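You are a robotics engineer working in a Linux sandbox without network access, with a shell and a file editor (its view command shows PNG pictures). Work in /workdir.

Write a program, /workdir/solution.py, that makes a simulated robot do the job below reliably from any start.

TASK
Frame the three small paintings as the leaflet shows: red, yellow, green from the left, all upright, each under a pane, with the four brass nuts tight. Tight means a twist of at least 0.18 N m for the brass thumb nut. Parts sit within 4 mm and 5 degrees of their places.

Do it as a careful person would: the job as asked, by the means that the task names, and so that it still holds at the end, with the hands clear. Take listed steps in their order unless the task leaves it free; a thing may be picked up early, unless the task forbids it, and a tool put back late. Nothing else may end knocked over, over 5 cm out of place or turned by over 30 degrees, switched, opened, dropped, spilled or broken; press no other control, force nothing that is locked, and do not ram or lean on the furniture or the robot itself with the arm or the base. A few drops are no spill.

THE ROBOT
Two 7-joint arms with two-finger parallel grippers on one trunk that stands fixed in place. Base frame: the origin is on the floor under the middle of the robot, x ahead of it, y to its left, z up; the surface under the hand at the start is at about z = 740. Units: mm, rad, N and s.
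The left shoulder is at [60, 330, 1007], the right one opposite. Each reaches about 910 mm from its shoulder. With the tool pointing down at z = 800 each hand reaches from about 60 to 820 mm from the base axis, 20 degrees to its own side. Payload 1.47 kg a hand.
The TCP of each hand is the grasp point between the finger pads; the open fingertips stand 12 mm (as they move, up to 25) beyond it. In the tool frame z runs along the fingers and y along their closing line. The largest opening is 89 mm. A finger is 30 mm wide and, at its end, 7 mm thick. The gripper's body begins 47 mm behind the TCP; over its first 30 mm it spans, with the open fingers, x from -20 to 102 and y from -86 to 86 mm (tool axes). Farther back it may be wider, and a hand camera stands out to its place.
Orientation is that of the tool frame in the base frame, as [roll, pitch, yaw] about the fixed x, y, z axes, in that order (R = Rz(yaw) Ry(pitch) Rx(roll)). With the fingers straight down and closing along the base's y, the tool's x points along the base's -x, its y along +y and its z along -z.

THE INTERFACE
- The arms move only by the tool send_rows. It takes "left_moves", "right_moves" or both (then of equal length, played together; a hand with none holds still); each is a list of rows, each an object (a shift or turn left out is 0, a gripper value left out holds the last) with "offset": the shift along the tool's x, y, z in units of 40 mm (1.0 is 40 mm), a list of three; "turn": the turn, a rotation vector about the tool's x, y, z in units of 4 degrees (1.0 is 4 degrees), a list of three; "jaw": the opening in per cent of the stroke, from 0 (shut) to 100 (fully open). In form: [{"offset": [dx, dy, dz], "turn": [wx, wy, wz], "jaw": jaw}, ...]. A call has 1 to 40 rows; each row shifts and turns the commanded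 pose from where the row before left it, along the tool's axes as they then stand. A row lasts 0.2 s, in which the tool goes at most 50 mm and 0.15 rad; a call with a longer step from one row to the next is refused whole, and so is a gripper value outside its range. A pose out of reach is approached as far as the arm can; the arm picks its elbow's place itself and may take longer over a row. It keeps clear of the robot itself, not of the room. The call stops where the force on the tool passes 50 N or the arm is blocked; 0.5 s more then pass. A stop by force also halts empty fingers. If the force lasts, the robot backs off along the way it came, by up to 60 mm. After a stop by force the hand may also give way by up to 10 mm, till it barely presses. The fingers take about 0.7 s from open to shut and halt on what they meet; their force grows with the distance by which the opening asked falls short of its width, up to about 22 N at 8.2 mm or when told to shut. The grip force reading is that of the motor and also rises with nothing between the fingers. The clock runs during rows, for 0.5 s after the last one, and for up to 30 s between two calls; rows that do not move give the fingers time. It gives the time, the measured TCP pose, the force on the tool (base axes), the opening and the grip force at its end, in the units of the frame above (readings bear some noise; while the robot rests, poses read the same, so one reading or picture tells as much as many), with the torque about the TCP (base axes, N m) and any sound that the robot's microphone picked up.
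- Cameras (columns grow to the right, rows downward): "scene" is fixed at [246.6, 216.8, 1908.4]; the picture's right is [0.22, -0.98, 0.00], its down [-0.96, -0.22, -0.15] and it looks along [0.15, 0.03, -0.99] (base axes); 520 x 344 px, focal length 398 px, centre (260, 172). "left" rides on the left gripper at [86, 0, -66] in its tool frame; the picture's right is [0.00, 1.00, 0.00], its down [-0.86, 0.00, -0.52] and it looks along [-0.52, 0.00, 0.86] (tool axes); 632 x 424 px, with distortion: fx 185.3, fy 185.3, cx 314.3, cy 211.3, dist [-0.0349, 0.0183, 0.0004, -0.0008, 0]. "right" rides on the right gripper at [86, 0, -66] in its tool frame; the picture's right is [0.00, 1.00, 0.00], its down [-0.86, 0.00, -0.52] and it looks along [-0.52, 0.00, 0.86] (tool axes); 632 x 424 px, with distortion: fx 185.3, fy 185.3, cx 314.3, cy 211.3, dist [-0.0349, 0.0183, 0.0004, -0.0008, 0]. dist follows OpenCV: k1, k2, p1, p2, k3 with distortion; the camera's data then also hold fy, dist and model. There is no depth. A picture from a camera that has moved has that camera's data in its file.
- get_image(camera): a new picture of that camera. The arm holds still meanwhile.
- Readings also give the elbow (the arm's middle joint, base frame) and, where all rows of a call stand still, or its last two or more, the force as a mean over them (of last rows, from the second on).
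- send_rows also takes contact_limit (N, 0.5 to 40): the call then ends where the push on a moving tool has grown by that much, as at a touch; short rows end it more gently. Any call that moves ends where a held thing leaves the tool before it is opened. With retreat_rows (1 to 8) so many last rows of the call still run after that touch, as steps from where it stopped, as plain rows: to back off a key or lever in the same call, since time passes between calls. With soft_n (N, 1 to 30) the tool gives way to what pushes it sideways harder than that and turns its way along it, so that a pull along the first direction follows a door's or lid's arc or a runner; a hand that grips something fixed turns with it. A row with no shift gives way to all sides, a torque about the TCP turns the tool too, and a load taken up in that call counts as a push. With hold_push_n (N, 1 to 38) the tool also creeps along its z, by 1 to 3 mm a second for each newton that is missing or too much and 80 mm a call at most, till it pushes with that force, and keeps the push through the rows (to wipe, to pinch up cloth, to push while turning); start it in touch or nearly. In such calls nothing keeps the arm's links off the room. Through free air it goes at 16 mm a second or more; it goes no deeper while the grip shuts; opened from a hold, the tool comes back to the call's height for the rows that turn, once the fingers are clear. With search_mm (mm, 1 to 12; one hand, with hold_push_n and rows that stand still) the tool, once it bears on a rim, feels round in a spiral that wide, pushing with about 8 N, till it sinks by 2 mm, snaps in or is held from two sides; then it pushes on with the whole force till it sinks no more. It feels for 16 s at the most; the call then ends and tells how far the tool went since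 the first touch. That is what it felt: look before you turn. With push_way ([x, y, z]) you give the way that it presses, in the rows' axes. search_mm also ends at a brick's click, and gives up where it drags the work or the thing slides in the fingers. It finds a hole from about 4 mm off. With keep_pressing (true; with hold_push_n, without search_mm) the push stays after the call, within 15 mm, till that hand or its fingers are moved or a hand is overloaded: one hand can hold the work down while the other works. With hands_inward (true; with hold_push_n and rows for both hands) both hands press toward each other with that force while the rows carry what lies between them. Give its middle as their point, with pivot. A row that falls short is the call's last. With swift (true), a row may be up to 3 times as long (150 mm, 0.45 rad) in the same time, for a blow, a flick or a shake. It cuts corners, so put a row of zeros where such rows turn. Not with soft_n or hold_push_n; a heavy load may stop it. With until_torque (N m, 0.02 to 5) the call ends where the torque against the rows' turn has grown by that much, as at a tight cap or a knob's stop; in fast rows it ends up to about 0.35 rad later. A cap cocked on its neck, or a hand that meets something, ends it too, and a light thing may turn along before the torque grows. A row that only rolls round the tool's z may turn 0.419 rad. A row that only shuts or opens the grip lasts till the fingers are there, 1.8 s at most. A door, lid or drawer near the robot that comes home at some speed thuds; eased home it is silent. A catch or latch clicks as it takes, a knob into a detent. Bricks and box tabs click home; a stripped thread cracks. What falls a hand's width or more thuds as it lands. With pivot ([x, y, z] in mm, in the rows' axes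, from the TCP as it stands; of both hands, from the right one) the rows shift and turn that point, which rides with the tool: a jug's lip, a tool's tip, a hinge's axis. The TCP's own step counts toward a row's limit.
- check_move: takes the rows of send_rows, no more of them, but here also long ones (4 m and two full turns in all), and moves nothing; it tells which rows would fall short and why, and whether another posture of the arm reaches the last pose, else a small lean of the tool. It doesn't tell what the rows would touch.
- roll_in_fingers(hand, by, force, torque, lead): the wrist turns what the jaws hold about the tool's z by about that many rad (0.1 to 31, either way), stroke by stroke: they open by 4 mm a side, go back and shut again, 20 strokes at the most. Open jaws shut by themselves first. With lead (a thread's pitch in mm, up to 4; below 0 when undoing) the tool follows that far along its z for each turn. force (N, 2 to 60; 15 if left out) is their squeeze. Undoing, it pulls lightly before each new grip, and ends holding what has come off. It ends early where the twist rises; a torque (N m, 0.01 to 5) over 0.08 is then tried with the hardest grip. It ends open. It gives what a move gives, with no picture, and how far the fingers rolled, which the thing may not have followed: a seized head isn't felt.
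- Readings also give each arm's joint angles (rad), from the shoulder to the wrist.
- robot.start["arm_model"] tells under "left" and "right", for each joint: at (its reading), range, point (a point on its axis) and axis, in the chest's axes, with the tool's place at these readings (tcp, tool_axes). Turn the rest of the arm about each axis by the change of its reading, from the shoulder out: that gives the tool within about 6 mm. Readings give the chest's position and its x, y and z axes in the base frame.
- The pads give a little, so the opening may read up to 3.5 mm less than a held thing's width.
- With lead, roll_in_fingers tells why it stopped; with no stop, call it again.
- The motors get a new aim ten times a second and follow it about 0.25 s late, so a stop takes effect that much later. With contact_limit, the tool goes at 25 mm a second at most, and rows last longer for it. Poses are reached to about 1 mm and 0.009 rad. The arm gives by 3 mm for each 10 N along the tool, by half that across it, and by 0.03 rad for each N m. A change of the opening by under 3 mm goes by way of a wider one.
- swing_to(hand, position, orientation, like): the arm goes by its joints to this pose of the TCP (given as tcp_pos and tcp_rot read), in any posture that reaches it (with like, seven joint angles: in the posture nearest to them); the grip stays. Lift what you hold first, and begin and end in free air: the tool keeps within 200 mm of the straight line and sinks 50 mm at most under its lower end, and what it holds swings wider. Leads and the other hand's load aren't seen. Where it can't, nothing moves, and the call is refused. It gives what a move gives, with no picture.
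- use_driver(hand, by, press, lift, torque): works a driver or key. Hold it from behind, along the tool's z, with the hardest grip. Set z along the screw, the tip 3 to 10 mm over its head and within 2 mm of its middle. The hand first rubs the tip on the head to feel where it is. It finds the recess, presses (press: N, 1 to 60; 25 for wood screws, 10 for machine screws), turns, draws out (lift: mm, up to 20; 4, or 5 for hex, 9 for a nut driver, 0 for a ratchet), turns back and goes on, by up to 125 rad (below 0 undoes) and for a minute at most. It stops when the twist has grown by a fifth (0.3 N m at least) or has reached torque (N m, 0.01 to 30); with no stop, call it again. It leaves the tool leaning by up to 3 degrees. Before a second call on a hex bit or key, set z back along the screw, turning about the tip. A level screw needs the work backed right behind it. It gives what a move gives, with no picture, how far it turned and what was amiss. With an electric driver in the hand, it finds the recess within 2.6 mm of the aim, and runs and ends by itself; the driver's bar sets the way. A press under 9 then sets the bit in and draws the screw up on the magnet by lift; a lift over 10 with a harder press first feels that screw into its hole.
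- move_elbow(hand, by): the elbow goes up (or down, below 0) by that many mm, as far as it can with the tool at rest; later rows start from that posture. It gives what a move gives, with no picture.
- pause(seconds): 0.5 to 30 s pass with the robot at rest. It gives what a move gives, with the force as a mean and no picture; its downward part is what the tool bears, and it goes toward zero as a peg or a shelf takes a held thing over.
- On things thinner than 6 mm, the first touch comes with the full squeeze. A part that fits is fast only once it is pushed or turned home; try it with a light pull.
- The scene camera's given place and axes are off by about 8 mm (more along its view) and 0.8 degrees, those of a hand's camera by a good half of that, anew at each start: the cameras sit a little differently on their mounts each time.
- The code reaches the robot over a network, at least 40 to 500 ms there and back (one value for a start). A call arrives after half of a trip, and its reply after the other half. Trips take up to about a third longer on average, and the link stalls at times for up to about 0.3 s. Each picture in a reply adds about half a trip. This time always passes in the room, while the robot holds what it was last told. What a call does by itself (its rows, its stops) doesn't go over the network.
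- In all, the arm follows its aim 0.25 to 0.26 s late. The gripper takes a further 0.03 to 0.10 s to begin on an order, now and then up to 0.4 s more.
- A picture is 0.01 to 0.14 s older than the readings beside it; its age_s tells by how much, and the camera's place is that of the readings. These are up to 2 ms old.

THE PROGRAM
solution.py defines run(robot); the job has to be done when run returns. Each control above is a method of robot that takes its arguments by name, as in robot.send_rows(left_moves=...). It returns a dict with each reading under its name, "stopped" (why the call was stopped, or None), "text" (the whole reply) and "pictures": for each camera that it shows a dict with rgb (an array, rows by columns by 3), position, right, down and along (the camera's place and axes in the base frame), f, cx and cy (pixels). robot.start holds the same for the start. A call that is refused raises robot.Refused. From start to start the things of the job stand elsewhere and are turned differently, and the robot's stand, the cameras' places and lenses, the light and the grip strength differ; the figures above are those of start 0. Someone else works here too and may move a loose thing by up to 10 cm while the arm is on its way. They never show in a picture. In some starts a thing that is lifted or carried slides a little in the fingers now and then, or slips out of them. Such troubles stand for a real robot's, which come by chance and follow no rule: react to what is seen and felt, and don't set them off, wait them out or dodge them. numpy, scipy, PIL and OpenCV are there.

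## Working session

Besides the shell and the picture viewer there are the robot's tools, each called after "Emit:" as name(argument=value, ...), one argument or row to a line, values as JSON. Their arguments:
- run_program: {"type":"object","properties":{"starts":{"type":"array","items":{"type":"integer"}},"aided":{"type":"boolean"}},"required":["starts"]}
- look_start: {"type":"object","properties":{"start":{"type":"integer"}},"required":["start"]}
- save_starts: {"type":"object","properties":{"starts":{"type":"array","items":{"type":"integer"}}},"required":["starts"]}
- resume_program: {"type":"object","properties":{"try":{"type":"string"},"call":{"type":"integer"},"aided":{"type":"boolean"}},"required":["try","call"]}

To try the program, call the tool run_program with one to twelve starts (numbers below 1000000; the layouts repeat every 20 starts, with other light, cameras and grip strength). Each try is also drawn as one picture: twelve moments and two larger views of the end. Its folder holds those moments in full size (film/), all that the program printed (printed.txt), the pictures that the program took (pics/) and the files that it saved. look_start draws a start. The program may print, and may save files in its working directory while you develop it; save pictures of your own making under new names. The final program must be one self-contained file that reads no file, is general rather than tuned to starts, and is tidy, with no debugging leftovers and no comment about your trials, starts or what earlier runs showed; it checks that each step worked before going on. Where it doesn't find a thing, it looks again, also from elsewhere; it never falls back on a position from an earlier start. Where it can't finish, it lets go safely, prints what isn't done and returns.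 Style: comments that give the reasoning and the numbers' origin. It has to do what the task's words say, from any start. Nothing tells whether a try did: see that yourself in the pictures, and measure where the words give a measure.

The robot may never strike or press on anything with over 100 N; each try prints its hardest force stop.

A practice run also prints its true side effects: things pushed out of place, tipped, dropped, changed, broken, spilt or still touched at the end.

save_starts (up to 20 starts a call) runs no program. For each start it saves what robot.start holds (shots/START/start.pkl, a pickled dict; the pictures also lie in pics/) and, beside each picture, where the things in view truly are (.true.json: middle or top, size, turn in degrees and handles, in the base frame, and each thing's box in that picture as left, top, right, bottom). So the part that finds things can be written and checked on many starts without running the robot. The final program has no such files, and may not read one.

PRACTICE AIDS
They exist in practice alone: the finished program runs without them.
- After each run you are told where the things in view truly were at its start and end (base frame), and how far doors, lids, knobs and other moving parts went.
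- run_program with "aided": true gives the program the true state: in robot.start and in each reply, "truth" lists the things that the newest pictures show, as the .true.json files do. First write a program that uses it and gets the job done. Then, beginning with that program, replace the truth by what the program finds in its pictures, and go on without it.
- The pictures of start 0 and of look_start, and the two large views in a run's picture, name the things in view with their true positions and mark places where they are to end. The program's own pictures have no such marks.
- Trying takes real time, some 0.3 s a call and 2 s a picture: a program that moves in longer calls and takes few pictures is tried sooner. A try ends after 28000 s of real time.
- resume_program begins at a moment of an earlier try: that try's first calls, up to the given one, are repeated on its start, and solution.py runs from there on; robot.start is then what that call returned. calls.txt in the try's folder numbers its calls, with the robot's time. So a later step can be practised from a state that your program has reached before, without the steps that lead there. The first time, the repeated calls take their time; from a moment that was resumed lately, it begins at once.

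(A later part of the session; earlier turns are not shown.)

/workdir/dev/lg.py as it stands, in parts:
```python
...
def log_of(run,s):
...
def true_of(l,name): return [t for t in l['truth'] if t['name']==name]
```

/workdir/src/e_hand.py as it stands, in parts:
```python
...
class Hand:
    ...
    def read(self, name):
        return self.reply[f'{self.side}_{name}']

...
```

```bash
cd /workdir && cat dev/torture.py dev/hook.py dev/tr.py dev/lg.py dev/off.py dev/build.py
```

```text
# ---- injected troubles (dev only) ----
import random
TROUBLES = 30
RNG = random.Random(0); T = dict(armed=0, p={}, left=0, hang=0.0)
_send2 = Hand.send
def send2(self, rows, **o):
    if self.part and T['armed'] and not o and len(rows) >= 3 and apply(self.tool(), self.outline())[:, 2].min() > TABLE + 60:
        T['armed'] -= 1
        if not T['armed']:
            k = RNG.randrange(max(1, len(rows) - 2)); rows = [dict(r) for r in rows[:k + 3]] + [{}, {}]
            rows[k].update(jaw_row(self.grip_width + 10)); rows = rows + [jaw_row(0)]
            say('INJECT DROP row', k)
    return _send2(self, rows, **o)
Hand.send = send2
_pick2 = Job.pick
def pick2(self, part, move):
    T['armed'] = 0
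    _pick2(self, part, move)
    if T['left'] and not part.is_upset() and RNG.random() < T['p'].get(part.shape.name.split()[-1], 0):
        T['left'] -= 1; T['armed'] = RNG.choice((1, 1, 2)) if move.seat else 1
Job.pick = pick2
_release = Hand.release
def release2(self):
    if 'insert' in STATE['stack'] and self.part.shape.holds is PLATE_HOLDS and RNG.random() < T['hang']:
        f = STATE['job'].room.frame; d = RNG.choice([(RNG.choice((-1, 1)) * RNG.uniform(1.5, 7), 0), (0, RNG.choice((-1, 1)) * RNG.uniform(1.5, 3.5)), (2, 2), (-2, -2)])
        say('INJECT HANG', d); up = pose(3 * UP) @ self.tool(); self.follow([up, pose(f[:3, :3] @ (*d, 0)) @ up @ pose(yaw=RNG.uniform(-2, 2))])
    _release(self)
Hand.release = release2
def toss(self, part):
    room = self.room
    self.find_again(part, Move(np.inf)); move = room.by_way_of_table(part, None); self.pick(part, move); hand = move.hand
    place = move.goal[:3, 3]; yaw = hand.bearing(tool_pose(place, 0)) + 180
    if part.shape is NUT: tool = pose(place + (RNG.uniform(30, 70)) * UP, yaw) @ pose(tilt=(0, RNG.uniform(42, 55), 0)) @ tool_pose((0, 0, 23), 0)
    else: tool = pose(25 * UP) @ move.goal @ pose(tilt=(RNG.choice((-1, 1)) * 52, 0, 0)) @ inverse(hand.held)
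    say('TOSS', P(tool @ DOWN)); self.travel(hand, tool); hand.release(); hand.back_off(25); part.falls_from(part.pose)
def upright(self, shape):
    room = self.room
    for _ in range(5):
        part = min((p for p in room.loose if p.shape is shape), key=lambda p: not p.astray)
        self.find_again(part, room.plan(part, STEPS[3][0]))
        if not part.is_upset(): part.astray = False; return
        move = room.plan(part, STEPS[3][0]); self.pick(part, move); self.set_down(move.hand, move.goal)
def do(self):
    RNG.seed(round(sum(self.robot.start['left_tcp_pos']) * 10)); mode = pick_mode(self); say('MODE', mode); print('MODE', mode)
    room = self.room
    if mode == 'full':
        T.update(p=dict(painting=.2, pane=.25, mount=.3, rail=.25, nut=.3), left=5); return _do(self)
    self.persist(self.survey)
    if mode == 'plates':
        T.update(p=dict(painting=.45, pane=.45), left=5, hang=.6)
        for step in STEPS[:2]:
            for _ in step: self.persist(self.fill_one, step)
    if mode == 'nuts':
        def tighten(hand, seat):
            hand.reply = self.robot.roll_in_fingers(hand=hand.side, by=4.0, lead=1.0, torque=TIGHT); hand.view()
        self.tighten = tighten
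        seats = sorted(STEPS[-1], key=lambda s: cheapest(room.seat_costs(s, room.frame)).cost)
        for k, seat in enumerate(seats[:3]):
            if k < 2: self.persist(lambda: toss(self, min((p for p in room.loose if p.shape is NUT), key=lambda p: apart(p.pose, pose((450, -200, 0))))))
            self.persist(lambda: self.fill(*self.choose([seat]))); room.filled.remove(seat)
            if k == 1:
                self.persist(lambda: toss(self, next(p for p in room.loose if p.shape is SHORT_RAIL))); self.persist(upright, self, SHORT_RAIL)
_do = Job.do; Job.do = do
def pick_mode(self): return RNG.choice(MODES)


# ======================= development hook (not part of the final program) =======================
import pickle, time, traceback, sys, functools
np.set_printoptions(precision=2, suppress=True, linewidth=220)
LOG = []; TRUTH = {}; STATE = dict(job=None, depth=0, stack=[], troubles=0); LIMIT = 3000; TROUBLES = 6
NAMES = {'frame back': FRAME, 'window mount': MOUNT, 'acrylic pane': PANE, 'brass thumb nut': NUT, 'short frame rail': SHORT_RAIL,
         'long frame rail': LONG_RAIL, **{p.name: p for p in PAINTINGS}}
OUT = []
def say(*a):
    job = STATE['job']; t = max(h.reply['clock'] for h in job.hands) if job else 0
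    OUT.append('%6.1f ' % t + '  ' * len(STATE['stack']) + ' '.join(str(x) for x in a))
def P(w): return '(%.1f %.1f %.1f y%.1f t%.1f)' % (*w[:3, 3], yaw_of(w), lean_of(w))
def vs(shape, w):
    ts = [t for t in (LOG[-1]['truth'] or []) if NAMES.get(t['name']) is shape] if LOG else []
    if not ts: return ''
    c = apply(w, (25 if shape is FRAME else shape.size[2] / 2) * UP); t = min(ts, key=lambda t: np.linalg.norm(c - t['centre']))
    m = 360 if shape in PAINTINGS else 180
    return 'TRUE-ERR %s yaw %.1f tilt %d' % ((c - t['centre']).round(1), 0 if shape is NUT else (yaw_of(w) - t['yaw'] + m / 2) % m - m / 2, t['tilt'])
def safely(f, *a):
    try: return f(*a)
    except Exception as e: return 'HOOK ERROR %r' % e
def wrap(cls, name, before=None, after=None):
    f = getattr(cls, name)
    @functools.wraps(f)
    def g(self, *a, **k):
        if before: say(name, safely(before, self, *a))
        STATE['stack'].append(name)
        try: r = f(self, *a, **k)
        except Trouble as e:
            if not hasattr(e, 'told'): e.told = say('TROUBLE', e); STATE['troubles'] += 1
            raise
        finally: STATE['stack'].pop()
        if after:
            m = safely(after, self, r, *a)
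            if m is not None: say(name, '->', m)
        return r
    setattr(cls, name, g)
def _view(self):
    if self.reply['clock'] > LIMIT or STATE['troubles'] > TROUBLES: raise KeyboardInterrupt('dev limit')
    r = self.robot.get_image(camera=self.side); pic = r['pictures'][self.side]
    v = View(pic, self.camera, self.tool(), self.read('width')); job = STATE['job']
    LOG.append(dict(side=self.side, pic={k: x for k, x in pic.items() if k != 'rgb'}, tool=self.tool(), width=self.read('width'), truth=r.get('truth'),
                    stack=list(STATE['stack']), corr=self.camera.correction.copy(), off=self.camera.offset, frame=job.room.frame,
                    held=(self.part.shape.name, self.held.copy()) if self.part else None, filled=[(s.shape.name, s.pose) for s in job.room.filled],
                    loose=[(p.shape.name, p.pose) for p in job.room.loose], astray=[p.astray for p in job.room.loose], leaflet=job.room.leaflet))
    v.number = len(LOG)
    return v
Hand.view = _view
_refine = refine
def refine(fits, views, radii=(6, 4, 2.5, 1.5, 1.0), camera=None):
    f = _refine(fits, views, radii, camera)
    if STATE['stack'] and STATE['stack'][-1] in ('pick', 'track_frame', 'locate_frame'):
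        d = inverse(f.start) @ f.pose
        say('fit', f.edges[0].material, '#', [v.number for v in views], 'sup %.2f n %d' % (f.support, f.count), 'moved', d[:3, 3], turn_of(d), ' '.join('%d/%d' % (g.count, g.seen) for g in fits[1:]))
    return f
_measure = measure
def measure(part, views, guess, screens):
    f = _measure(part, views, guess, screens); say('measure' + '*' * part.astray + ' #', [v.number for v in views], P(f.pose), 'sup %.2f n %d' % (f.support, f.count), vs(part.shape, f.pose)); return f
_mh = measure_held
def measure_held(shape, view, held, screens):
    f = _mh(shape, view, held, screens); d = inverse(view.tool) @ f.pose @ inverse(held)
    say('held #', view.number, 'sup %.2f n %d' % (f.support, f.count), 'moved', (inverse(view.tool) @ f.pose)[:3, 3] - held[:3, 3], turn_of(d)); return f
_send = Hand.send
def send(self, rows, **o):
    try: return _send(self, rows, **o)
    finally:
        j = self.read('joint angles'); st = self.reply['stopped']
        extra = [l for l in self.reply['text'].split('\n') if any(w in l for w in ('sound', 'hear', 'leant', 'short'))]
        if (st and 'as much as was asked' not in st) or extra or abs(j[6]) > 2.85 and self.reply['clock'] > 15: say('!!', self.side, st, extra, j, P(self.tool() @ DOWN))
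Hand.send = send
_align = Hand.align
def align(self, goal, points, *a, **k):
    t = self.reply['clock']; _align(self, goal, points, *a, **k); e = inverse(goal) @ self.tool()
    say('align %.1fs' % (self.reply['clock'] - t), 'miss %.2f' % np.linalg.norm(apply(goal, points) - apply(self.tool(), points), axis=1).max(), e[:3, 3], turn_of(e))
Hand.align = align
wrap(Hand, 'feel', after=lambda s, r, way, force: 'left %.1f of %.1f tips %.1f part %s F %s T %s %s' % (r, np.linalg.norm(way), s.tips(), (s.tool() @ s.held)[:3, 3].round(1) if s.part else '', s.read('wrist_force'), s.read('torque'), 'stop' if s.reply['stopped'] else ''))
wrap(Hand, 'jaw', after=lambda s, r, w: '%.0f: w %.1f f %.0f tips %.1f F %s' % (w, s.read('width'), s.read('gripper_force'), s.tips(), s.read('wrist_force')))
wrap(Job, 'calibrate', lambda s, h, b: h.side, lambda s, r, h, b: '%s %s %s %s' % (h.camera.correction[:3, 3], turn_of(h.camera.correction), P(s.room.frame), vs(FRAME, s.room.frame)))
wrap(Job, 'feel_height', None, lambda s, r, h, v: '%s %s %s' % (h.camera.correction[:3, 3], P(s.room.frame), vs(FRAME, s.room.frame)))
wrap(Job, 'survey', None, lambda s, r: 'leaflet %s ' % P(s.room.leaflet) + ' '.join(p.shape.name[:5] + P(p.pose) for p in s.room.loose))
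wrap(Job, 'track_frame', None, lambda s, r, *a, **k: '%s %s %s' % (r, P(s.room.frame), vs(FRAME, s.room.frame)))
wrap(Hand, 'untwist', lambda s: '%s %s' % (s.side, s.read('joint angles')), lambda s, r: s.read('joint angles')[2] if s.twist() > 8 else None)
wrap(Job, 'search_frame', lambda s, h: h.side)
wrap(Job, 'locate_frame', lambda s, h: h.side)
wrap(Job, 'inspect', lambda s, h, p, *a: '%s %s %s' % (h.side, p.shape.name, P(p.pose)), lambda s, r, *a: None if r else 'NOT FOUND')
wrap(Job, 'search', lambda s, sh, near: sh.name)
wrap(Job, 'fill', lambda s, p, seat: '===== %s %s' % (p.shape.name, seat.pose[:3, 3]))
wrap(Job, 'pick', lambda s, p, m: '%s cost %.1f grip %s goal %s %s j %s' % (m.hand.side, m.cost, P(m.grip.tool @ DOWN), P(m.goal), 'seat' if m.seat else 'RELAY', m.grip.width))
wrap(Job, 'set_down', lambda s, h, w: P(w), lambda s, r, h, w: h.read('joint angles') if lean_of(w) > 10 else None)
wrap(Job, 'sight', None, lambda s, r, h, placed: '%s %s elbow %s' % (P(h.tool() @ h.held), vs(h.part.shape, h.tool() @ h.held), h.read('elbow')))
wrap(Job, 'insert', lambda s, *a: '')
wrap(Job, 'touch', None, lambda s, r, *a: '%.1f' % r)
wrap(Job, 'squeeze', lambda s, seat, axis: axis)
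wrap(Job, 'catch_thread', None, lambda s, r, *a: r)
wrap(Job, 'bed_down', None, lambda s, r, *a: None if r else 'NOT DOWN')
wrap(Job, 'tighten', lambda s, *a: '')
wrap(Job, 'reach_for_stud', lambda s, seat, h: '===== again %s' % seat.pose[:3, 3])
wrap(Room, 'frame_shift', None, lambda s, r: '%s blocking %s' % (r[0], [p.shape.name for p in r[2]]))
_run = run
_init = Job.__init__
def __init(self, robot): _init(self, robot); STATE['job'] = self
Job.__init__ = __init
class Spy:
    def __init__(s, r): s.r = r
    def __getattr__(s, n): return getattr(s.r, n)
    def roll_in_fingers(s, **k):
        r = s.r.roll_in_fingers(**k); h = k['hand']
        say('roll', k['by'], r['stopped'], r.get('fingers rolled'), r.get('strokes'), r[h + '_tcp_pos'], r[h + '_joint angles'][6], r[h + '_width'],
            [l for l in r['text'].split('\n') if not l.startswith(('left_', 'right_', 'chest', 'clock', 'stopped', 'fingers', 'strokes', 'truth'))][:6])
        return r
def run(robot):
    t0 = time.time()
    try: _run(Spy(robot))
    except BaseException: say(traceback.format_exc()); print(traceback.format_exc()[-300:])
    finally:
        say('END real %.0f s' % (time.time() - t0)); print(OUT[-1])
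        open('trace.txt', 'w').write('\n'.join(OUT) + '\n'); pickle.dump(LOG, open('log.pkl', 'wb'))
import sys,re,glob
# tr.py run start [from to] [regex to keep | -regex to drop]
run,s=sys.argv[1:3]; a=sys.argv[3:]
t0,t1=(float(a[0]),float(a[1])) if len(a)>1 else (0,1e9); pat=a[-1] if len(a)%2 else '-align|fit dark|insert $|bed_down $'
out=[];last=None
for l in open(f'runs/{run}_start{s}/trace.txt'):
    try: t=float(l[:7])
    except: pass
    if not t0<=t<=t1: continue
    if pat[0]=='-' and re.search(pat[1:],l.rstrip('\n')) or pat[0]!='-' and not re.search(pat,l): continue
    l=re.sub(r' +',' ',l.strip()).replace('TRUE-ERR','E').replace('hand out of reach, approached as far as the arm can','OOR').replace(' (1 is at the shoulder)','').replace(' painting','').replace(' t0.0','').replace(' tilt 0','')
    l=re.sub(r' T \[.*?\]','',l); key=re.sub(r'[-\d.]+','',l)
    if key==last and '!!' in l: continue
    last=key; out.append(l[:190])
n=70
print('\n'.join(out[:n])); 
if len(out)>n: print('...',len(out)-n,'more')
exec(open('dev/vt.py').read())
import pickle,glob,os
from PIL import Image
class FixCam(Camera):
    offset=property(lambda s:s.off,lambda s,v:None)
def log_of(run,s):
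    d=glob.glob(f'runs/{run}_start{s}')[0]
    L=pickle.load(open(d+'/log.pkl','rb'))
    fs=[f for f in sorted(glob.glob(d+'/pics/*.png'),key=lambda f:int(os.path.basename(f).split('_')[0])) if not os.path.basename(f).startswith('000_') and 'scene' not in f]
    last={}
    for l in L: last[l['side']]=l
    cams={}
    for side,l in last.items():
        c=FixCam(); c.correction=l['corr']; c.off=l['off']; cams[side]=c
    class Lazy(dict):
        def __missing__(s,k):
            if k=='view':
                s['view']=View(dict(s['pic'],rgb=np.array(Image.open(s['file']).convert('RGB'))),cams[s['side']],s['tool'],s['width']); return s['view']
            raise KeyError(k)
    out=[None]
    for k,(l,f) in enumerate(zip(L,fs)):
        assert l['side'] in f,(k,f)
        l=Lazy(l); l['file']=f; l['n']=k+1; out.append(l)
    return out,cams
def true_of(l,name): return [t for t in l['truth'] if t['name']==name]
# offline replay of inspect on logged picture pairs
exec(open('dev/lg.py').read())
class R0:
    start={'chest position':[0,0,1007]}
ALL=[s for step in STEPS for s in step]; BY={s.name:s for s in SH.values()}
def job_of(L,cams):
    j=Job(R0()); j.map_table([L[n]['view'] for n in (1,2,3,4)]); return j
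def state(j,l):
    r=j.room; r.frame,r.leaflet=l['frame'],l['leaflet']
    r.filled=[s for s in ALL if any(n==s.shape.name and np.allclose(p,s.pose) for n,p in l['filled'])]
    r.loose=[Part(BY[n],p,a) for (n,p),a in zip(l['loose'],l.get('astray',[False]*99))]
def err(shape,w,l):
    ts=[t for t in l['truth'] if SH.get(t['name']) is shape]
    if not ts: return 'no truth'
    c=(w@shape.middle)[:3,3]; t=min(ts,key=lambda t:np.linalg.norm(c-t['centre']))
    return 'E %s yaw %.1f lean %.0f/%d z %d'%((c-t['centre']).round(1),0 if shape is NUT else (yaw_of(w)-t['yaw']+90)%180-90,lean_of(w),t['tilt'],t['centre'][2])
def replay(j,L,n,shape,near,drop=60):
    state(j,L[n]); r=j.room; V=[L[n]['view'],L[n+1]['view']]
    r.loose=[p for p in r.loose if p.shape is not shape or apart(p.pose,near)>drop]
    part=Part(shape,near); part.falls_from(near); t0=time.time()
    g=[(s,w) for s,w in j.guesses(part,V,part.pose[:3,3],shape.size.max()/2+130) if s>.25][:3]
    out=[]
    for s,w in g+[(0,part.pose)]:
        f=j.recognise(part,V,w)
        out.append(f)
        if f and shape in PAINTINGS: print('    share %.2f'%colour_share(shape,f.pose,V))
        print('    guess %.2f %s'%(s,w[:2,3].round()),'->', 'None' if f is None else 'sup %.2f n %d %s'%(f.support,f.count,err(shape,f.pose,L[n])))
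    print('   %.1f s'%(time.time()-t0)); return out,V
import glob,sys
def source(): return '\n\n'.join(open(f).read() for f in sorted(glob.glob('/workdir/src/*.py')))
if __name__=='__main__':
    s=source()
    if 'final' not in sys.argv:
        s+=open('/workdir/dev/hook.py').read()
        if any('MODES' in a for a in sys.argv): s+=open('/workdir/dev/torture.py').read()
        s+=''.join('\n'+a for a in sys.argv[1:])+'\n'
    compile(s,'s','exec'); open('/workdir/solution.py','w').write(s)
```

```bash
cd /workdir && for s in 2 6 8 9 5 15; do echo "=== $s"; python dev/tr.py 019 $s 'TROUBLE|!!|TOSS|MODE|=====|catch_thread|END'; done
```

```text
=== 2
0.0 MODE nuts
121.3 TOSS (436.9 11.1 800.6 y139.7 t48.2)
132.8 fill ===== nut [-133. -60. 42.]
221.4 !! left None [] [1.189, 0.255, -0.41, 2.452, -2.519, 0.358, 2.896] (409.4 22.6 782.6 y156.9 t46.3)
224.4 !! left stopped in row 6 (left hand): the force on the tool changed by as much as was asked; the commanded pose now lies on the row's line, as far along as the tool got [] [1.112, 0.3,
225.4 !! left None [] [1.112, 0.3, -0.328, 2.433, -2.529, 0.38, 2.923] (410.8 20.9 768.2 y157.6 t45.8)
291.6 catch_thread -> True
315.3 !! left None [] [1.098, -0.52, -0.403, 2.695, -0.244, 0.944, -2.962] (296.8 134.7 899.1 y-40.6 t0.1)
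350.2 TOSS (432.9 11.2 824.8 y139.4 t48.5)
361.4 fill ===== nut [-133. 60. 42.]
438.8 TROUBLE the fingers got no hold on the nut
438.8 fill ===== nut [-133. 60. 42.]
483.8 TROUBLE the fingers got no hold on the nut
483.8 fill ===== nut [-133. 60. 42.]
535.0 TROUBLE the fingers got no hold on the nut
535.0 fill ===== nut [-133. 60. 42.]
598.2 !! left None [] [0.286, 0.138, 0.379, 2.625, 2.58, 0.503, -2.936] (373.1 36.2 787.6 y119.7 t50.0)
599.6 !! left stopped in row 2 (left hand): the force on the tool changed by as much as was asked; the commanded pose now lies on the row's line, as far along as the tool got [] [0.29, 0.18,
599.6 TROUBLE the left hand met something on its way
611.8 fill ===== nut [-133. 60. 42.]
660.6 TROUBLE the nut slipped out of the left hand
660.6 fill ===== nut [-133. 60. 42.]
754.6 catch_thread -> True
775.6 !! left None [] [0.579, -0.382, -0.319, 2.829, -0.187, 0.682, -2.902] (342.7 245.8 833.5 y-10.8 t0.1)
803.9 TOSS (431.7 16.1 782.3 y-180.0 t52.0)
861.1 TOSS (432.4 18.1 783.9 y179.9 t52.0)
915.2 TOSS (431.7 17.4 783.3 y180.0 t52.0)
917.2 !! left stopped in row 5 (left hand): the held thing left the tool; the commanded pose is now the measured one [] [-0.023, 0.37, 0.791, 2.087, -0.346, 0.799, 0.962] (433.9 -7.2 841.5 y
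962.4 TOSS (431.1 -27.9 782.1 y179.9 t52.0)
980.7 fill ===== nut [133. -60. 42.]
1033.5 catch_thread -> True
1059.5 END real 1696 s
=== 6
0.0 MODE nuts
127.4 TOSS (464.0 231.9 802.3 y166.3 t45.7)
136.1 !! left None [] [0.97, -0.079, -0.759, 2.599, -3.042, 0.19, 2.985] (463.1 231.2 836.3 y166.2 t45.2)
142.9 fill ===== nut [-133. -60. 42.]
285.2 catch_thread -> False
301.1 catch_thread -> True
359.2 TOSS (446.8 216.9 816.6 y-125.3 t44.0)
369.2 fill ===== nut [-133. 60. 42.]
519.8 !! left None [] [-0.209, 0.094, 0.379, 2.641, 2.581, 0.414, -2.882] (462.7 237.8 787.3 y151.1 t46.0)
523.2 !! left stopped in row 6 (left hand): the force on the tool changed by as much as was asked; the commanded pose now lies on the row's line, as far along as the tool got [] [-0.202, 0.1
524.4 !! left None [] [-0.202, 0.169, 0.349, 2.634, 2.644, 0.471, -2.988] (462.2 237.0 768.0 y151.1 t46.5)
596.0 catch_thread -> True
664.3 TOSS (465.4 202.8 783.1 y179.9 t52.0)
706.4 TOSS (466.5 202.6 783.3 y180.0 t52.0)
725.5 fill ===== nut [133. -60. 42.]
752.4 TROUBLE no hand can bring the nut to its place
752.4 fill ===== nut [133. -60. 42.]
776.8 TROUBLE no hand can bring the nut to its place
776.8 fill ===== nut [133. -60. 42.]
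800.3 TROUBLE no hand can bring the nut to its place
800.3 fill ===== nut [133. -60. 42.]
825.1 TROUBLE no hand can bring the nut to its place
825.1 fill ===== nut [133. -60. 42.]
848.2 TROUBLE no hand can bring the nut to its place
848.2 fill ===== nut [133. -60. 42.]
870.2 TROUBLE no hand can bring the nut to its place
870.2 fill ===== nut [133. -60. 42.]
891.5 TROUBLE no hand can bring the nut to its place
891.5 fill ===== nut [133. -60. 42.]
914.5 TROUBLE no hand can bring the nut to its place
929.2 END real 1543 s
=== 8
0.0 MODE nuts
118.9 TOSS (634.8 100.1 787.0 y158.2 t45.3)
133.2 fill ===== nut [-133. -60. 42.]
193.3 catch_thread -> True
217.7 !! left None [] [-0.377, 0.52, 0.56, 1.618, -0.298, 1.091, -2.964] (647.5 285.5 900.5 y-4.8 t0.2)
249.9 TOSS (631.7 100.5 815.4 y158.1 t49.8)
263.2 fill ===== nut [-133. 60. 42.]
414.1 catch_thread -> True
471.9 TOSS (641.8 110.5 782.5 y-180.0 t52.0)
509.8 TOSS (437.8 -2.9 792.9 y115.4 t52.0)
525.9 fill ===== nut [133. -60. 42.]
578.6 catch_thread -> True
618.3 END real 1099 s
=== 9
0.0 MODE nuts
117.3 TOSS (393.9 69.0 803.7 y142.0 t51.2)
129.8 fill ===== nut [-133. -60. 42.]
198.5 catch_thread -> True
260.1 TOSS (393.2 69.5 797.2 y142.0 t54.5)
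273.4 fill ===== nut [-133. 60. 42.]
340.5 catch_thread -> True
396.6 TOSS (431.4 101.1 783.3 y89.9 t52.0)
436.3 TOSS (430.8 101.3 782.8 y90.0 t52.0)
471.8 TOSS (384.6 101.6 783.2 y89.9 t52.0)
486.9 fill ===== nut [133. -60. 42.]
545.7 catch_thread -> False
577.9 catch_thread -> False
591.5 catch_thread -> True
622.1 END real 1112 s
=== 5
0.0 MODE nuts
125.5 TOSS (467.6 17.5 792.8 y142.5 t42.6)
138.9 fill ===== nut [-133. -60. 42.]
211.5 catch_thread -> False
227.9 catch_thread -> True
288.2 TOSS (466.7 -2.7 791.9 y-141.2 t47.8)
338.2 TOSS (466.4 -3.0 823.2 y-141.2 t49.5)
343.3 !! right stopped in row 13 (right hand): the held thing left the tool; the commanded pose is now the measured one [] [0.834, 0.202, -0.141, 2.248, 2.59, 0.03, -2.707] (471.4 -38.0 842.
366.8 TOSS (419.3 6.1 795.4 y-136.9 t49.1)
372.6 !! right None [] [0.801, 0.141, -0.052, 2.372, 3.072, 0.23, -3.075] (423.6 4.9 839.4 y-136.5 t49.1)
373.5 !! right None ['right OOR: row 1 (row 1: joint 5, 7 at its end; short by 22.0 mm and 0.017 rad)'] [0.799, 0.141, -0.052, 2.374, 3.07, 0.23, -3.074] (423.4 3.8 839.0 y-136.5 t49.1)
416.1 TOSS (439.3 -234.4 831.3 y-165.9 t44.7)
425.1 fill ===== nut [-133. 60. 42.]
506.3 catch_thread -> True
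572.7 TOSS (597.7 217.8 783.5 y150.1 t52.0)
589.8 fill ===== nut [133. -60. 42.]
656.6 catch_thread -> True
688.8 END real 1230 s
=== 15
0.0 MODE nuts
121.8 TOSS (454.5 -266.5 806.0 y-170.9 t43.0)
127.0 !! right None [] [0.571, -0.115, -0.45, 2.608, -3.021, 0.106, 2.964] (455.1 -266.7 842.6 y-171.0 t42.6)
133.4 fill ===== nut [-133. -60. 42.]
286.6 TROUBLE the left hand fell short of where it was sent
301.6 fill ===== nut [-133. -60. 42.]
351.7 catch_thread -> True
409.3 TOSS (427.8 -99.5 799.2 y-147.9 t52.1)
422.9 fill ===== nut [-133. 60. 42.]
497.1 catch_thread -> True
519.6 !! left None [] [-0.564, 0.483, 0.592, 1.681, -0.297, 1.07, -2.854] (634.8 371.3 899.7 y9.7 t0.1)
549.7 TOSS (505.7 -222.5 783.4 y179.9 t52.0)
568.9 fill ===== nut [133. -60. 42.]
630.4 catch_thread -> True
667.2 END real 1140 s
```

```bash
cd /workdir && python dev/tr.py 019 2 350 760; cat runs/019_start2/printed.txt | head -30
```

```text
350.2 TOSS (432.9 11.2 824.8 y139.4 t48.5)
352.8 untwist left [0.538, 0.653, 0.759, 1.492, -0.463, 1.185, 1.0]
360.2 jaw -> 38: w 37.8 f 0 tips 796.8 F [0.2, 0.5, 0.9]
361.4 fill ===== nut [-133. 60. 42.]
361.4 inspect left nut (450.2 -2.7 748.0 y-40.7)
366.8 untwist left [1.504, 0.969, -1.276, 1.513, -2.203, -1.365, 2.583]
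372.3 measure* # [29, 30] (497.9 -17.2 754.3 y-147.3 t180.0) sup 0.70 n 68 E [-0.1 -0.2 0.3] yaw 0.0 tilt 180
372.3 measure* # [29, 30] (474.2 -31.6 786.5 y-0.1 t98.6) sup 0.25 n 15 E [-17.8 -18. 38.4] yaw 0.0 tilt 180
372.3 measure* # [29, 30] (561.2 46.8 744.5 y-1.0) sup 0.13 n 12 E [63.2 63.8 4.5] yaw 0.0 tilt 180
372.3 measure* # [29, 30] (450.2 -2.7 748.0 y-40.7) sup 0.00 n 0 E [-47.8 14.3 8. ] yaw 0.0 tilt 180
400.1 measure* # [31, 32] (498.3 -16.8 754.2 y39.3 t180.0) sup 0.77 n 78 E [0.3 0.2 0.2] yaw 0.0 tilt 180
400.1 measure* # [31, 32] (503.4 -17.3 764.4 y150.3 t180.0) sup 0.25 n 26 E [ 5.4 -0.3 10.4] yaw 0.0 tilt 180
400.1 measure* # [31, 32] (492.4 -45.1 785.6 y28.9 t98.6) sup 0.24 n 24 E [ -8.7 -21.8 37.6] yaw 0.0 tilt 180
400.1 measure* # [31, 32] (498.3 -16.8 754.4 y-132.9 t180.0) sup 0.79 n 78 E [0.3 0.2 0.4] yaw 0.0 tilt 180
400.1 pick left cost 0.0 grip (0.3 -1.1 -15.8 y-75.0 t155.0) goal (402.5 17.5 762.7 y-150.0 t105.0) RELAY j 26
432.2 fit brass # [33] sup 0.70 n 37 moved [-0.1 -0.08 -0. ] [ 0.03 -0. -0.07]
436.9 feel -> left 8.8 of 18.1 tips 749.3 part F [0.1, -0.1, 1.0] stop
437.8 jaw -> 40: w 40.2 f 0 tips 749.3 F [0.8, 0.3, -0.3]
438.8 TROUBLE the fingers got no hold on the nut
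438.8 fill ===== nut [-133. 60. 42.]
438.8 inspect left nut (498.5 -16.8 754.4 y-131.3 t180.0)
448.3 measure* # [34, 35] (498.0 -16.8 739.1 y11.8) sup 0.60 n 58 E [-0. 0.2 -0.9] yaw 0.0 tilt 180
448.3 measure* # [34, 35] (501.4 -11.4 753.1 y7.9) sup 0.43 n 42 E [ 3.4 5.6 13.1] yaw 0.0 tilt 180
448.3 measure* # [34, 35] (518.9 -34.1 778.6 y17.3 t85.3) sup 0.30 n 25 E [ 14.1 -15.6 32.1] yaw 0.0 tilt 180
448.3 measure* # [34, 35] (498.0 -16.8 739.1 y-133.5) sup 0.62 n 58 E [-0. 0.2 -0.9] yaw 0.0 tilt 180
448.3 pick left cost 6.3 grip (0.0 0.0 29.0 y-120.0) goal (345.3 243.1 782.2 y-21.5) seat j 26
478.5 fit brass # [36] sup 0.59 n 29 moved [0.85 0.87 0. ] [ 0.06 -0.03 -0. ]
481.9 feel -> left 6.4 of 13.6 tips 749.5 part F [-0.6, 0.5, 1.3] stop
482.8 jaw -> 35: w 34.8 f 0 tips 749.6 F [-0.3, 0.1, 2.0]
483.8 TROUBLE the fingers got no hold on the nut
483.8 fill ===== nut [-133. 60. 42.]
483.8 inspect left nut (499.1 -16.3 739.1 y-21.5 t0.1)
494.5 measure* # [37, 38] (498.1 -16.9 754.2 y135.5 t180.0) sup 0.76 n 77 E [0.1 0.1 0.2] yaw 0.0 tilt 180
494.5 measure* # [37, 38] (501.5 -25.3 753.4 y-9.3 t107.9) sup 0.34 n 35 E [ 0.9 -2.1 4.3] yaw 0.0 tilt 180
494.5 measure* # [37, 38] (507.8 -15.9 752.4 y0.5 t15.9) sup 0.39 n 38 E [ 7.9 0.8 12.1] yaw 0.0 tilt 180
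494.5 measure* # [37, 38] (498.0 -16.8 754.2 y167.3 t180.0) sup 0.82 n 83 E [0. 0.2 0.2] yaw 0.0 tilt 180
494.5 pick right cost 16.2 grip (1.0 -0.6 -15.8 y-30.0 t155.0) goal (362.1 25.3 762.7 y-90.0 t105.0) RELAY j 26
528.6 fit brass # [39] sup 0.81 n 42 moved [-0.18 -0.18 0.07] [ 0.04 0.09 -0.03]
533.1 feel -> left 9.0 of 16.0 tips 749.4 part F [0.2, -0.7, 0.5] stop
533.9 jaw -> 35: w 35.4 f 0 tips 749.4 F [-0.5, 0.2, -0.4]
535.0 TROUBLE the fingers got no hold on the nut
535.0 fill ===== nut [-133. 60. 42.]
535.0 inspect left nut (497.9 -16.6 754.1 y-154.3 t179.9)
541.5 untwist left [-0.026, -0.499, -0.579, 2.384, -0.286, 1.199, -0.442]
549.3 untwist left [-0.003, 0.372, 0.618, 1.874, -0.253, 0.97, -0.195]
553.5 measure* # [40, 41] (498.2 -16.7 754.0 y107.9 t180.0) sup 0.69 n 68 E [0.2 0.3 0. ] yaw 0.0 tilt 180
553.5 measure* # [40, 41] (495.1 -30.5 780.8 y11.5 t86.1) sup 0.26 n 22 E [ -4.8 -20.2 34.2] yaw 0.0 tilt 180
553.5 measure* # [40, 41] (505.7 -16.6 755.7 y1.9) sup 0.31 n 29 E [ 7.7 0.4 15.7] yaw 0.0 tilt 180
553.5 measure* # [40, 41] (498.1 -16.6 754.0 y-120.7 t180.0) sup 0.66 n 66 E [0.1 0.4 0. ] yaw 0.0 tilt 180
553.5 pick left cost 24.4 grip (0.0 1.2 -15.8 y90.0 t155.0) goal (382.1 22.7 762.7 y30.0 t105.0) RELAY j 26
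581.3 fit brass # [42] sup 0.69 n 37 moved [ 0.2 -0.29 -0.05] [ 0. 0.05 -0.04]
588.1 feel -> left -1.1 of 18.3 tips 739.6 part F [0.9, -0.9, 0.1]
589.3 jaw -> 0: w 25.2 f 25 tips 739.6 F [0.2, -0.2, 0.9]
590.5 set_down (382.1 22.7 762.7 y30.0 t105.0)
598.2 !! left None [] [0.286, 0.138, 0.379, 2.625, 2.58, 0.503, -2.936] (373.1 36.2 787.6 y119.7 t50.0)
599.6 !! left stopped in row 2 (left hand): the force on the tool changed by as much as was asked; the commanded pose now lies on the row's line, as far along as the tool got [] [0.29, 0.18,
599.6 TROUBLE the left hand met something on its way
599.6 set_down (613.3 21.9 762.7 y60.0 t105.0)
609.5 feel -> left 12.0 of 16.0 tips 745.3 part [613.6 19.7 767.9] F [1.0, -0.5, 0.8] stop
610.5 jaw -> 37: w 37.1 f 0 tips 745.8 F [-1.0, -1.3, -0.9]
611.8 set_down -> [1.049, 0.611, -0.511, 1.988, 2.747, 0.291, -2.485]
611.8 fill ===== nut [-133. 60. 42.]
611.8 inspect left nut (613.6 19.7 748.0 y60.2)
620.8 measure* # [43, 44] (596.3 26.5 739.8 y7.5) sup 0.80 n 75 E [-0.7 0.5 -0.2] yaw 0.0
620.8 measure* # [43, 44] (600.2 20.8 751.6 y-6.9) sup 0.38 n 35 E [ 3.2 -5.2 11.6] yaw 0.0
620.8 measure* # [43, 44] (723.5 -20.5 773.5 y2.3) sup 0.21 n 21 E [126.5 -46.5 33.5] yaw 0.0
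620.8 measure* # [43, 44] (597.7 22.6 753.4 y72.1 t71.0) sup 0.27 n 23 E [ 7.4 -3.5 8.7] yaw 0.0
620.8 pick left cost 0.0 grip (0.0 0.0 29.0 y180.0) goal (345.3 243.1 782.2 y38.5) seat j 26
647.0 fit brass # [45] sup 0.88 n 43 moved [-0.03 -0.18 0.02] [ 0.04 -0.13 0.04]
651.5 feel -> left -0.4 of 13.1 tips 744.0 part F [-0.1, 0.1, -0.2]
... 25 more
MODE nuts
Trying again: the fingers got no hold on the nut.
Trying again: the fingers got no hold on the nut.
Trying again: the fingers got no hold on the nut.
Trying again: the left hand met something on its way.
Trying again: the nut slipped out of the left hand.
Trying again: the left hand met something on its way.
Trying again: the left hand met something on its way.
Trying again: the short rail slipped out of the left hand.
The three paintings are framed and the four nuts are tight.
1059.5 END real 1696 s
```

```bash
cd /workdir && grep -n '!!' runs/019_start2/trace.txt | cut -c1-400 | sed -n 4,14p; echo; grep -n -B3 -A3 'fell short' runs/019_start15/trace.txt | cut -c1-330; for s in 6 8 9 5 15 13 14 4; do echo == $s; cat runs/019_start$s/printed.txt | cut -c1-100 | uniq -c; done
```

```text
48: 225.4       !! left None [] [1.112, 0.3, -0.328, 2.433, -2.529, 0.38, 2.923] (410.8 20.9 768.2 y157.6 t45.8)
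76: 315.3   !! left None [] [1.098, -0.52, -0.403, 2.695, -0.244, 0.944, -2.962] (296.8 134.7 899.1 y-40.6 t0.1)
143: 598.2     !! left None [] [0.286, 0.138, 0.379, 2.625, 2.58, 0.503, -2.936] (373.1 36.2 787.6 y119.7 t50.0)
144: 599.6     !! left stopped in row 2 (left hand): the force on the tool changed by as much as was asked; the commanded pose now lies on the row's line, as far along as the tool got [] [0.29, 0.18, 0.367, 2.609, 2.613, 0.522, -2.978] (376.9 34.0 779.2 y120.4 t50.3)
196: 775.6   !! left None [] [0.579, -0.382, -0.319, 2.829, -0.187, 0.682, -2.902] (342.7 245.8 833.5 y-10.8 t0.1)
232: 917.2 !! left stopped in row 5 (left hand): the held thing left the tool; the commanded pose is now the measured one [] [-0.023, 0.37, 0.791, 2.087, -0.346, 0.799, 0.962] (433.9 -7.2 841.5 y179.2 t1.4)

56- 274.3     sight -> (494.9 337.9 808.5 y-1.6 t1.2) TRUE-ERR [ 0.9  0.7 -0.5] yaw 0.0 tilt 180 elbow [135.8, 320.8, 1297.1]
57- 279.9     align 2.4s miss 0.67 [ 0.04 -0.11 -0.61] [-0.19 -0.   -0.01]
58- 281.5     feel -> left 4.0 of 7.6 tips 791.1 part [516.1 374.  789.1] F [0.0, -0.4, 0.5] T [0.0, 0.0, 0.04] stop
59: 286.6       TROUBLE the left hand fell short of where it was sent
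60- 286.6 set_down (698.0 110.0 740.0 y0.0 t0.0)
61- 297.3   align 1.3s miss 1.47 [ 0.34  0.33 -1.08] [0.21 0.4  0.01]
62- 299.3   feel -> left 5.9 of 16.0 tips 741.2 part [698.5 110.3 739. ] F [0.0, 0.8, -0.2] T [0.02, 0.02, 0.02] stop
== 6
      1 MODE nuts
      1 Trying again: the left hand met something on its way.
      7 Trying again: no hand can bring the nut to its place.
      1 Stopped: no hand can bring the nut to its place. Not done: red painting, yellow painting, green pain
      1  929.2 END real 1543 s
== 8
      1 MODE nuts
      1 Trying again: the left hand met something on its way.
      1 The three paintings are framed and the four nuts are tight.
      1  618.3 END real 1099 s
== 9
      1 MODE nuts
      2 Trying again: the left hand met something on its way.
      1 The three paintings are framed and the four nuts are tight.
      1  622.1 END real 1112 s
== 5
      1 MODE nuts
      2 Trying again: the nut slipped out of the right hand.
      1 Trying again: the right hand fell short of where it was sent.
      1 The three paintings are framed and the four nuts are tight.
      1  688.8 END real 1230 s
== 15
      1 MODE nuts
      1 Trying again: the left hand fell short of where it was sent.
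      1 The three paintings are framed and the four nuts are tight.
      1  667.2 END real 1140 s
== 13
      1 MODE nuts
      1 The three paintings are framed and the four nuts are tight.
      1  771.8 END real 1361 s
== 14
      1 MODE nuts
      1 The three paintings are framed and the four nuts are tight.
      1  611.1 END real 1086 s
== 4
      1 MODE plates
      1 Trying again: the yellow painting slipped out of the right hand.
      2 Trying again: the pane slipped out of the right hand.
      1 Trying again: the left hand met something on its way.
      1 Trying again: the pane slipped out of the right hand.
      1 The three paintings are framed and the four nuts are tight.
      1  827.8 END real 1206 s
```

```bash
cd /workdir && for s in 7 0 4 12; do echo "=== $s"; python dev/tr.py 019 $s 'TROUBLE|!!|INJECT|MODE|=====|squeeze|END|touch|search'; done
```

```text
=== 7
0.0 MODE plates
56.5 touch -> 23.5
77.3 fill ===== red [-82. 0. 14.]
119.2 INJECT DROP row 8
123.2 TROUBLE the red slipped out of the right hand
123.2 fill ===== red [-82. 0. 14.]
177.7 touch -> 19.4
177.7 fill ===== yellow [ 0. 0. 14.]
203.2 INJECT DROP row 8
207.2 TROUBLE the yellow slipped out of the right hand
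207.2 fill ===== yellow [ 0. 0. 14.]
242.2 TROUBLE the fingers got no hold on the yellow
242.2 fill ===== yellow [ 0. 0. 14.]
287.7 touch -> 19.4
287.7 fill ===== green [82. 0. 14.]
307.9 INJECT DROP row 2
310.6 TROUBLE the green slipped out of the left hand
310.6 fill ===== green [82. 0. 14.]
329.5 search green
486.8 TROUBLE no green is to be found
486.8 search green
682.0 TROUBLE no green is to be found
682.0 search green
902.2 TROUBLE no green is to be found
902.2 search green
self.search(shape, room.frame)
File "solution.py", line 1607, in search
if self.reply['clock'] > LIMIT or STATE['troubles'] > TROUBLES: raise KeyboardInterrupt('dev limit')
1100.4 END real 1699 s
=== 0
0.0 MODE plates
50.0 touch -> 24.2
69.0 fill ===== red [-82. 0. 14.]
137.5 touch -> 19.1
137.5 fill ===== yellow [ 0. 0. 14.]
179.8 touch -> 19.5
179.8 fill ===== green [82. 0. 14.]
201.5 INJECT DROP row 3
204.6 TROUBLE the green slipped out of the left hand
204.6 fill ===== green [82. 0. 14.]
238.8 INJECT DROP row 7
242.5 TROUBLE the green slipped out of the left hand
242.5 fill ===== green [82. 0. 14.]
303.1 touch -> 19.4
303.1 fill ===== pane [-82. 0. 20.]
347.0 touch -> 23.3
347.0 fill ===== pane [ 0. 0. 20.]
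398.4 touch -> 23.3
398.4 fill ===== pane [82. 0. 20.]
441.0 touch -> 23.3
446.7 END real 762 s
=== 4
0.0 MODE plates
56.1 touch -> 23.8
77.4 fill ===== green [82. 0. 14.]
153.2 touch -> 19.3
153.2 fill ===== red [-82. 0. 14.]
201.0 touch -> 19.4
201.0 fill ===== yellow [ 0. 0. 14.]
231.3 INJECT DROP row 7
235.5 TROUBLE the yellow slipped out of the right hand
235.5 fill ===== yellow [ 0. 0. 14.]
298.8 INJECT HANG (-4.848414753260369, 0)
309.9 touch -> 26.7
309.9 squeeze 0
336.7 touch -> 19.4
336.7 fill ===== pane [-82. 0. 20.]
371.4 INJECT DROP row 0
373.9 TROUBLE the pane slipped out of the right hand
373.9 fill ===== pane [-82. 0. 20.]
443.8 INJECT DROP row 3
446.8 TROUBLE the pane slipped out of the right hand
446.8 fill ===== pane [-82. 0. 20.]
518.7 touch -> 26.7
518.7 squeeze 0
530.5 !! left stopped in row 4 (left hand): the held thing left the tool; the commanded pose is now the measured one [] [0.63, 0.394, -0.258, 2.133, 0.166, 0.634, -1.066] (522.3 148.3 780.1 
533.0 !! left stopped in row 3 (left hand): the held thing left the tool; the commanded pose is now the measured one [] [0.632, 0.361, -0.26, 2.133, 0.148, 0.661, -1.052] (522.4 147.4 794.4 
533.0 TROUBLE the left hand met something on its way
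533.0 fill ===== pane [-82. 0. 20.]
557.7 touch -> 26.5
557.7 squeeze 0
569.7 !! left stopped in row 6 (left hand): the held thing left the tool; the commanded pose is now the measured one [] [0.611, 0.393, -0.241, 2.128, 0.154, 0.639, -1.068] (523.9 148.3 781.8
579.7 touch -> 26.3
579.7 squeeze 1
594.6 !! left stopped in row 4 (left hand): the held thing left the tool; the commanded pose is now the measured one [] [0.775, 0.417, -0.405, 2.126, 0.267, 0.648, 0.429] (522.7 147.4 780.3 
603.7 touch -> 23.5
603.7 fill ===== pane [ 0. 0. 20.]
628.9 INJECT DROP row 8
633.2 TROUBLE the pane slipped out of the right hand
633.2 fill ===== pane [ 0. 0. 20.]
727.2 touch -> 23.6
727.2 fill ===== pane [82. 0. 20.]
772.7 touch -> 26.3
772.7 squeeze 0
786.2 !! right stopped in row 6 (right hand): the held thing left the tool; the commanded pose is now the measured one [] [0.829, 0.476, 0.145, 1.981, -0.103, 0.691, -0.78] (362.9 108.6 781.
795.9 touch -> 26.5
795.9 squeeze 1
821.8 touch -> 23.2
827.8 END real 1206 s
=== 12
0.0 MODE plates
55.3 touch -> 24.1
77.5 fill ===== red [-82. 0. 14.]
134.3 INJECT DROP row 5
137.9 TROUBLE the red slipped out of the left hand
137.9 fill ===== red [-82. 0. 14.]
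189.1 INJECT HANG (-2, -2)
199.6 touch -> 29.8
199.6 squeeze 0
211.3 !! left stopped in row 6 (left hand): the held thing left the tool; the commanded pose is now the measured one [] [0.161, 0.405, -0.133, 2.1, 0.086, 0.641, 0.075] (565.8 314.8 781.0 y-
220.3 touch -> 30.2
220.3 squeeze 1
243.9 touch -> 19.3
243.9 fill ===== yellow [ 0. 0. 14.]
267.5 INJECT DROP row 8
272.1 TROUBLE the yellow slipped out of the left hand
272.1 fill ===== yellow [ 0. 0. 14.]
334.6 touch -> 19.6
334.6 fill ===== green [82. 0. 14.]
355.9 TROUBLE the green slipped out of the left hand
355.9 fill ===== green [82. 0. 14.]
404.9 touch -> 19.4
404.9 fill ===== pane [-82. 0. 20.]
437.1 !! left stopped in row 2 (left hand): the held thing left the tool; the commanded pose is now the measured one [] [0.003, 0.33, 0.03, 2.082, -0.023, 0.738, 0.159] (564.8 315.5 816.1 y-
437.1 TROUBLE the pane slipped out of the left hand
437.1 fill ===== pane [-82. 0. 20.]
463.2 touch -> 26.2
463.2 squeeze 0
476.7 !! left stopped in row 12 (left hand): the held thing left the tool; the commanded pose is now the measured one [] [0.009, 0.389, 0.024, 2.108, -0.017, 0.639, 0.15] (564.4 313.5 784.6 
486.0 touch -> 26.7
486.0 squeeze 1
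510.3 touch -> 27.0
510.3 squeeze 0
522.5 !! left stopped in row 6 (left hand): the held thing left the tool; the commanded pose is now the measured one [] [0.016, 0.396, 0.014, 2.108, -0.01, 0.632, 0.145] (564.4 314.6 781.2 y
531.4 touch -> 26.7
531.4 squeeze 1
555.2 touch -> 26.8
581.7 touch -> 26.5
581.7 squeeze 0
607.0 touch -> 23.6
607.0 fill ===== pane [ 0. 0. 20.]
656.1 touch -> 23.2
656.1 fill ===== pane [82. 0. 20.]
685.8 INJECT DROP row 3
688.9 TROUBLE the pane slipped out of the right hand
688.9 fill ===== pane [82. 0. 20.]
701.4 search pane
725.8 TROUBLE a pane was not where it had been
725.8 fill ===== pane [82. 0. 20.]
776.4 INJECT DROP row 4
779.5 TROUBLE the pane slipped out of the left hand
779.5 fill ===== pane [82. 0. 20.]
830.5 INJECT HANG (4.5975693543658185, 0)
841.3 touch -> 26.4
841.3 squeeze 0
867.9 touch -> 23.6
872.9 END real 1352 s
```

```bash
cd /workdir && python dev/tr.py 019 7 300 490 | cut -c1-170 | head -50; cat > /tmp/a.py <<'E'
exec(open('dev/off.py').read())
L,cams=log_of('019',7)
for n,l in enumerate(L):
    if l and 'inspect' in l['stack'] and 28<n<50: print(n,l['stack'],[ (t['centre'],t['yaw'],t['tilt']) for t in true_of(l,'green painting')], l['file'])
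E
python /tmp/a.py
```

```text
300.6 feel -> left 1.3 of 7.3 tips 759.5 part F [0.7, -1.1, 0.3]
301.6 jaw -> 57: w 56.7 f 0 tips 757.6 F [0.3, 0.1, 0.5]
305.1 jaw -> 0: w 51.9 f 27 tips 755.7 F [-0.2, -0.2, 0.9]
307.9 INJECT DROP row 2
310.6 TROUBLE the green slipped out of the left hand
310.6 fill ===== green [82. 0. 14.]
310.6 inspect left green (530.4 -41.8 748.0 y-89.7)
318.9 measure* # [33, 34] (538.6 -111.0 751.2 y-87.4 t55.8) sup 0.49 n 71 E [ -0.3 -3.4 -12.1] yaw 2.6 tilt 64
318.9 measure* # [33, 34] (537.1 -48.7 770.9 y-89.8 t24.6) sup 0.25 n 36 E [-3.2 61.3 8.6] yaw 0.2 tilt 64
329.5 measure* # [35, 36] (537.5 -108.4 758.4 y-87.2 t60.0) sup 0.62 n 45 E [-1.4 -1. -5.1] yaw 2.8 tilt 64
329.5 inspect -> NOT FOUND
329.5 search green
341.3 inspect right green (534.4 -111.3 748.0 y-70.1)
345.7 measure* # [38, 39] (540.3 -109.2 765.3 y-90.1 t61.7) sup 0.79 n 57 E [ 1.2 -1.9 1.8] yaw -0.1 tilt 64
345.7 measure* # [38, 39] (538.0 -108.1 759.0 y-87.7 t58.8) sup 0.71 n 51 E [-1. -0.7 -4.4] yaw 2.3 tilt 64
345.7 inspect -> NOT FOUND
359.5 untwist right [0.18, 0.007, 0.527, 2.231, -0.003, 0.906, 0.709]
362.1 untwist -> 0.525
367.9 untwist left [0.283, -0.623, -0.824, 2.365, -0.471, 1.269, -0.283]
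373.2 untwist left [-0.106, 0.496, 0.515, 1.618, -0.267, 1.096, 0.483]
384.7 inspect right green (548.0 -138.0 766.0 y-80.0)
390.0 measure* # [47, 48] (537.2 -107.5 754.0 y-87.7 t43.8) sup 0.44 n 63 E [-1.7 0.4 -8.8] yaw 2.3 tilt 64
390.0 measure* # [47, 48] (542.9 -138.7 755.1 y-86.9 t18.3) sup 0.33 n 47 E [ 3.9 -29.6 -7. ] yaw 3.1 tilt 64
398.2 measure* # [49, 50] (537.9 -109.2 753.8 y-87.1 t44.2) sup 0.39 n 56 E [-1.1 -1.3 -9.1] yaw 2.9 tilt 64
398.2 measure* # [49, 50] (539.2 -107.9 763.3 y-89.7 t62.9) sup 0.92 n 66 E [ 0.1 -0.5 -0.3] yaw 0.3 tilt 64
398.2 measure* # [49, 50] (537.0 -109.6 752.4 y-90.0 t43.2) sup 0.41 n 59 E [ -1.9 -1.6 -10.4] yaw 0.0 tilt 64
398.2 inspect -> NOT FOUND
410.7 untwist left [-0.007, -0.49, -0.607, 2.391, -0.295, 1.176, -0.438]
432.2 inspect right green (542.0 -62.0 748.0 y-10.4)
440.9 measure* # [58, 59] (545.2 -50.6 743.3 y-0.2 t30.3) sup 0.28 n 40 E [ 4.7 59.4 -19.1] yaw 89.8 tilt 64
440.9 inspect -> NOT FOUND
440.9 inspect right green (570.0 -158.0 748.0 y4.6)
448.2 measure* # [60, 61] (541.8 -110.0 746.3 y71.9 t46.1) sup 0.16 n 23 E [ 2.6 -2.1 -16.6] yaw 161.9 tilt 64
448.2 measure* # [60, 61] (582.3 -158.1 752.5 y3.3 t12.4) sup 0.28 n 40 E [ 42.7 -48.1 -9.5] yaw 93.3 tilt 64
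459.9 measure* # [62, 63] (538.9 -106.5 755.1 y-89.3 t43.4) sup 0.54 n 78 E [ 0.1 1.4 -7.7] yaw 0.7 tilt 64
459.9 measure* # [62, 63] (540.1 -106.2 754.4 y85.4 t42.2) sup 0.24 n 34 E [ 0.7 1.9 -8.4] yaw 175.4 tilt 64
459.9 inspect -> NOT FOUND
459.9 inspect right green (496.4 -79.3 748.0 y-10.4)
470.6 measure* # [64, 65] (499.4 -61.1 771.5 y-28.3 t54.5) sup 0.26 n 37 E [-37.2 49.5 8.3] yaw 61.7 tilt 64
470.6 inspect -> NOT FOUND
470.6 inspect right green (508.0 -124.0 748.0 y-50.2)
478.3 measure* # [66, 67] (536.7 -108.7 734.8 y-88.3 t38.8) sup 0.47 n 68 E [ -2.2 3.1 -27.8] yaw 1.7 tilt 64
478.3 measure* # [66, 67] (509.0 -114.7 752.7 y-58.5 t57.1) sup 0.18 n 26 E [-28.3 -2.8 -10.7] yaw 31.5 tilt 64
486.8 measure* # [68, 69] (539.1 -107.7 764.1 y-90.4 t64.2) sup 1.00 n 72 E [ 0.1 -0.4 0.4] yaw -0.4 tilt 64
486.8 measure* # [68, 69] (539.1 -107.7 764.1 y-90.4 t64.2) sup 1.00 n 72 E [ 0.1 -0.4 0.4] yaw -0.4 tilt 64
486.8 inspect -> NOT FOUND
486.8 TROUBLE no green is to be found
486.8 search green
30 ['fill', 'inspect'] [([533.0, -179.0, 757.0], -88.0, 0)] runs/019_start7/pics/186_left.png
31 ['fill', 'inspect'] [([533.0, -179.0, 757.0], -88.0, 0)] runs/019_start7/pics/188_left.png
33 ['fill', 'inspect'] [([539.0, -110.0, 765.0], -90.0, 64)] runs/019_start7/pics/203_left.png
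34 ['fill', 'inspect'] [([539.0, -110.0, 765.0], -90.0, 64)] runs/019_start7/pics/205_left.png
35 ['fill', 'inspect'] [([539.0, -110.0, 765.0], -90.0, 64)] runs/019_start7/pics/208_left.png
36 ['fill', 'inspect'] [([539.0, -110.0, 765.0], -90.0, 64)] runs/019_start7/pics/210_left.png
38 ['fill', 'search', 'inspect'] [([539.0, -110.0, 765.0], -90.0, 64)] runs/019_start7/pics/215_right.png
39 ['fill', 'search', 'inspect'] [([539.0, -110.0, 765.0], -90.0, 64)] runs/019_start7/pics/218_right.png
47 ['fill', 'search', 'inspect'] [([539.0, -110.0, 765.0], -90.0, 64)] runs/019_start7/pics/241_right.png
48 ['fill', 'search', 'inspect'] [([539.0, -110.0, 765.0], -90.0, 64)] runs/019_start7/pics/243_right.png
49 ['fill', 'search', 'inspect'] [([539.0, -110.0, 765.0], -90.0, 64)] runs/019_start7/pics/245_right.png
```

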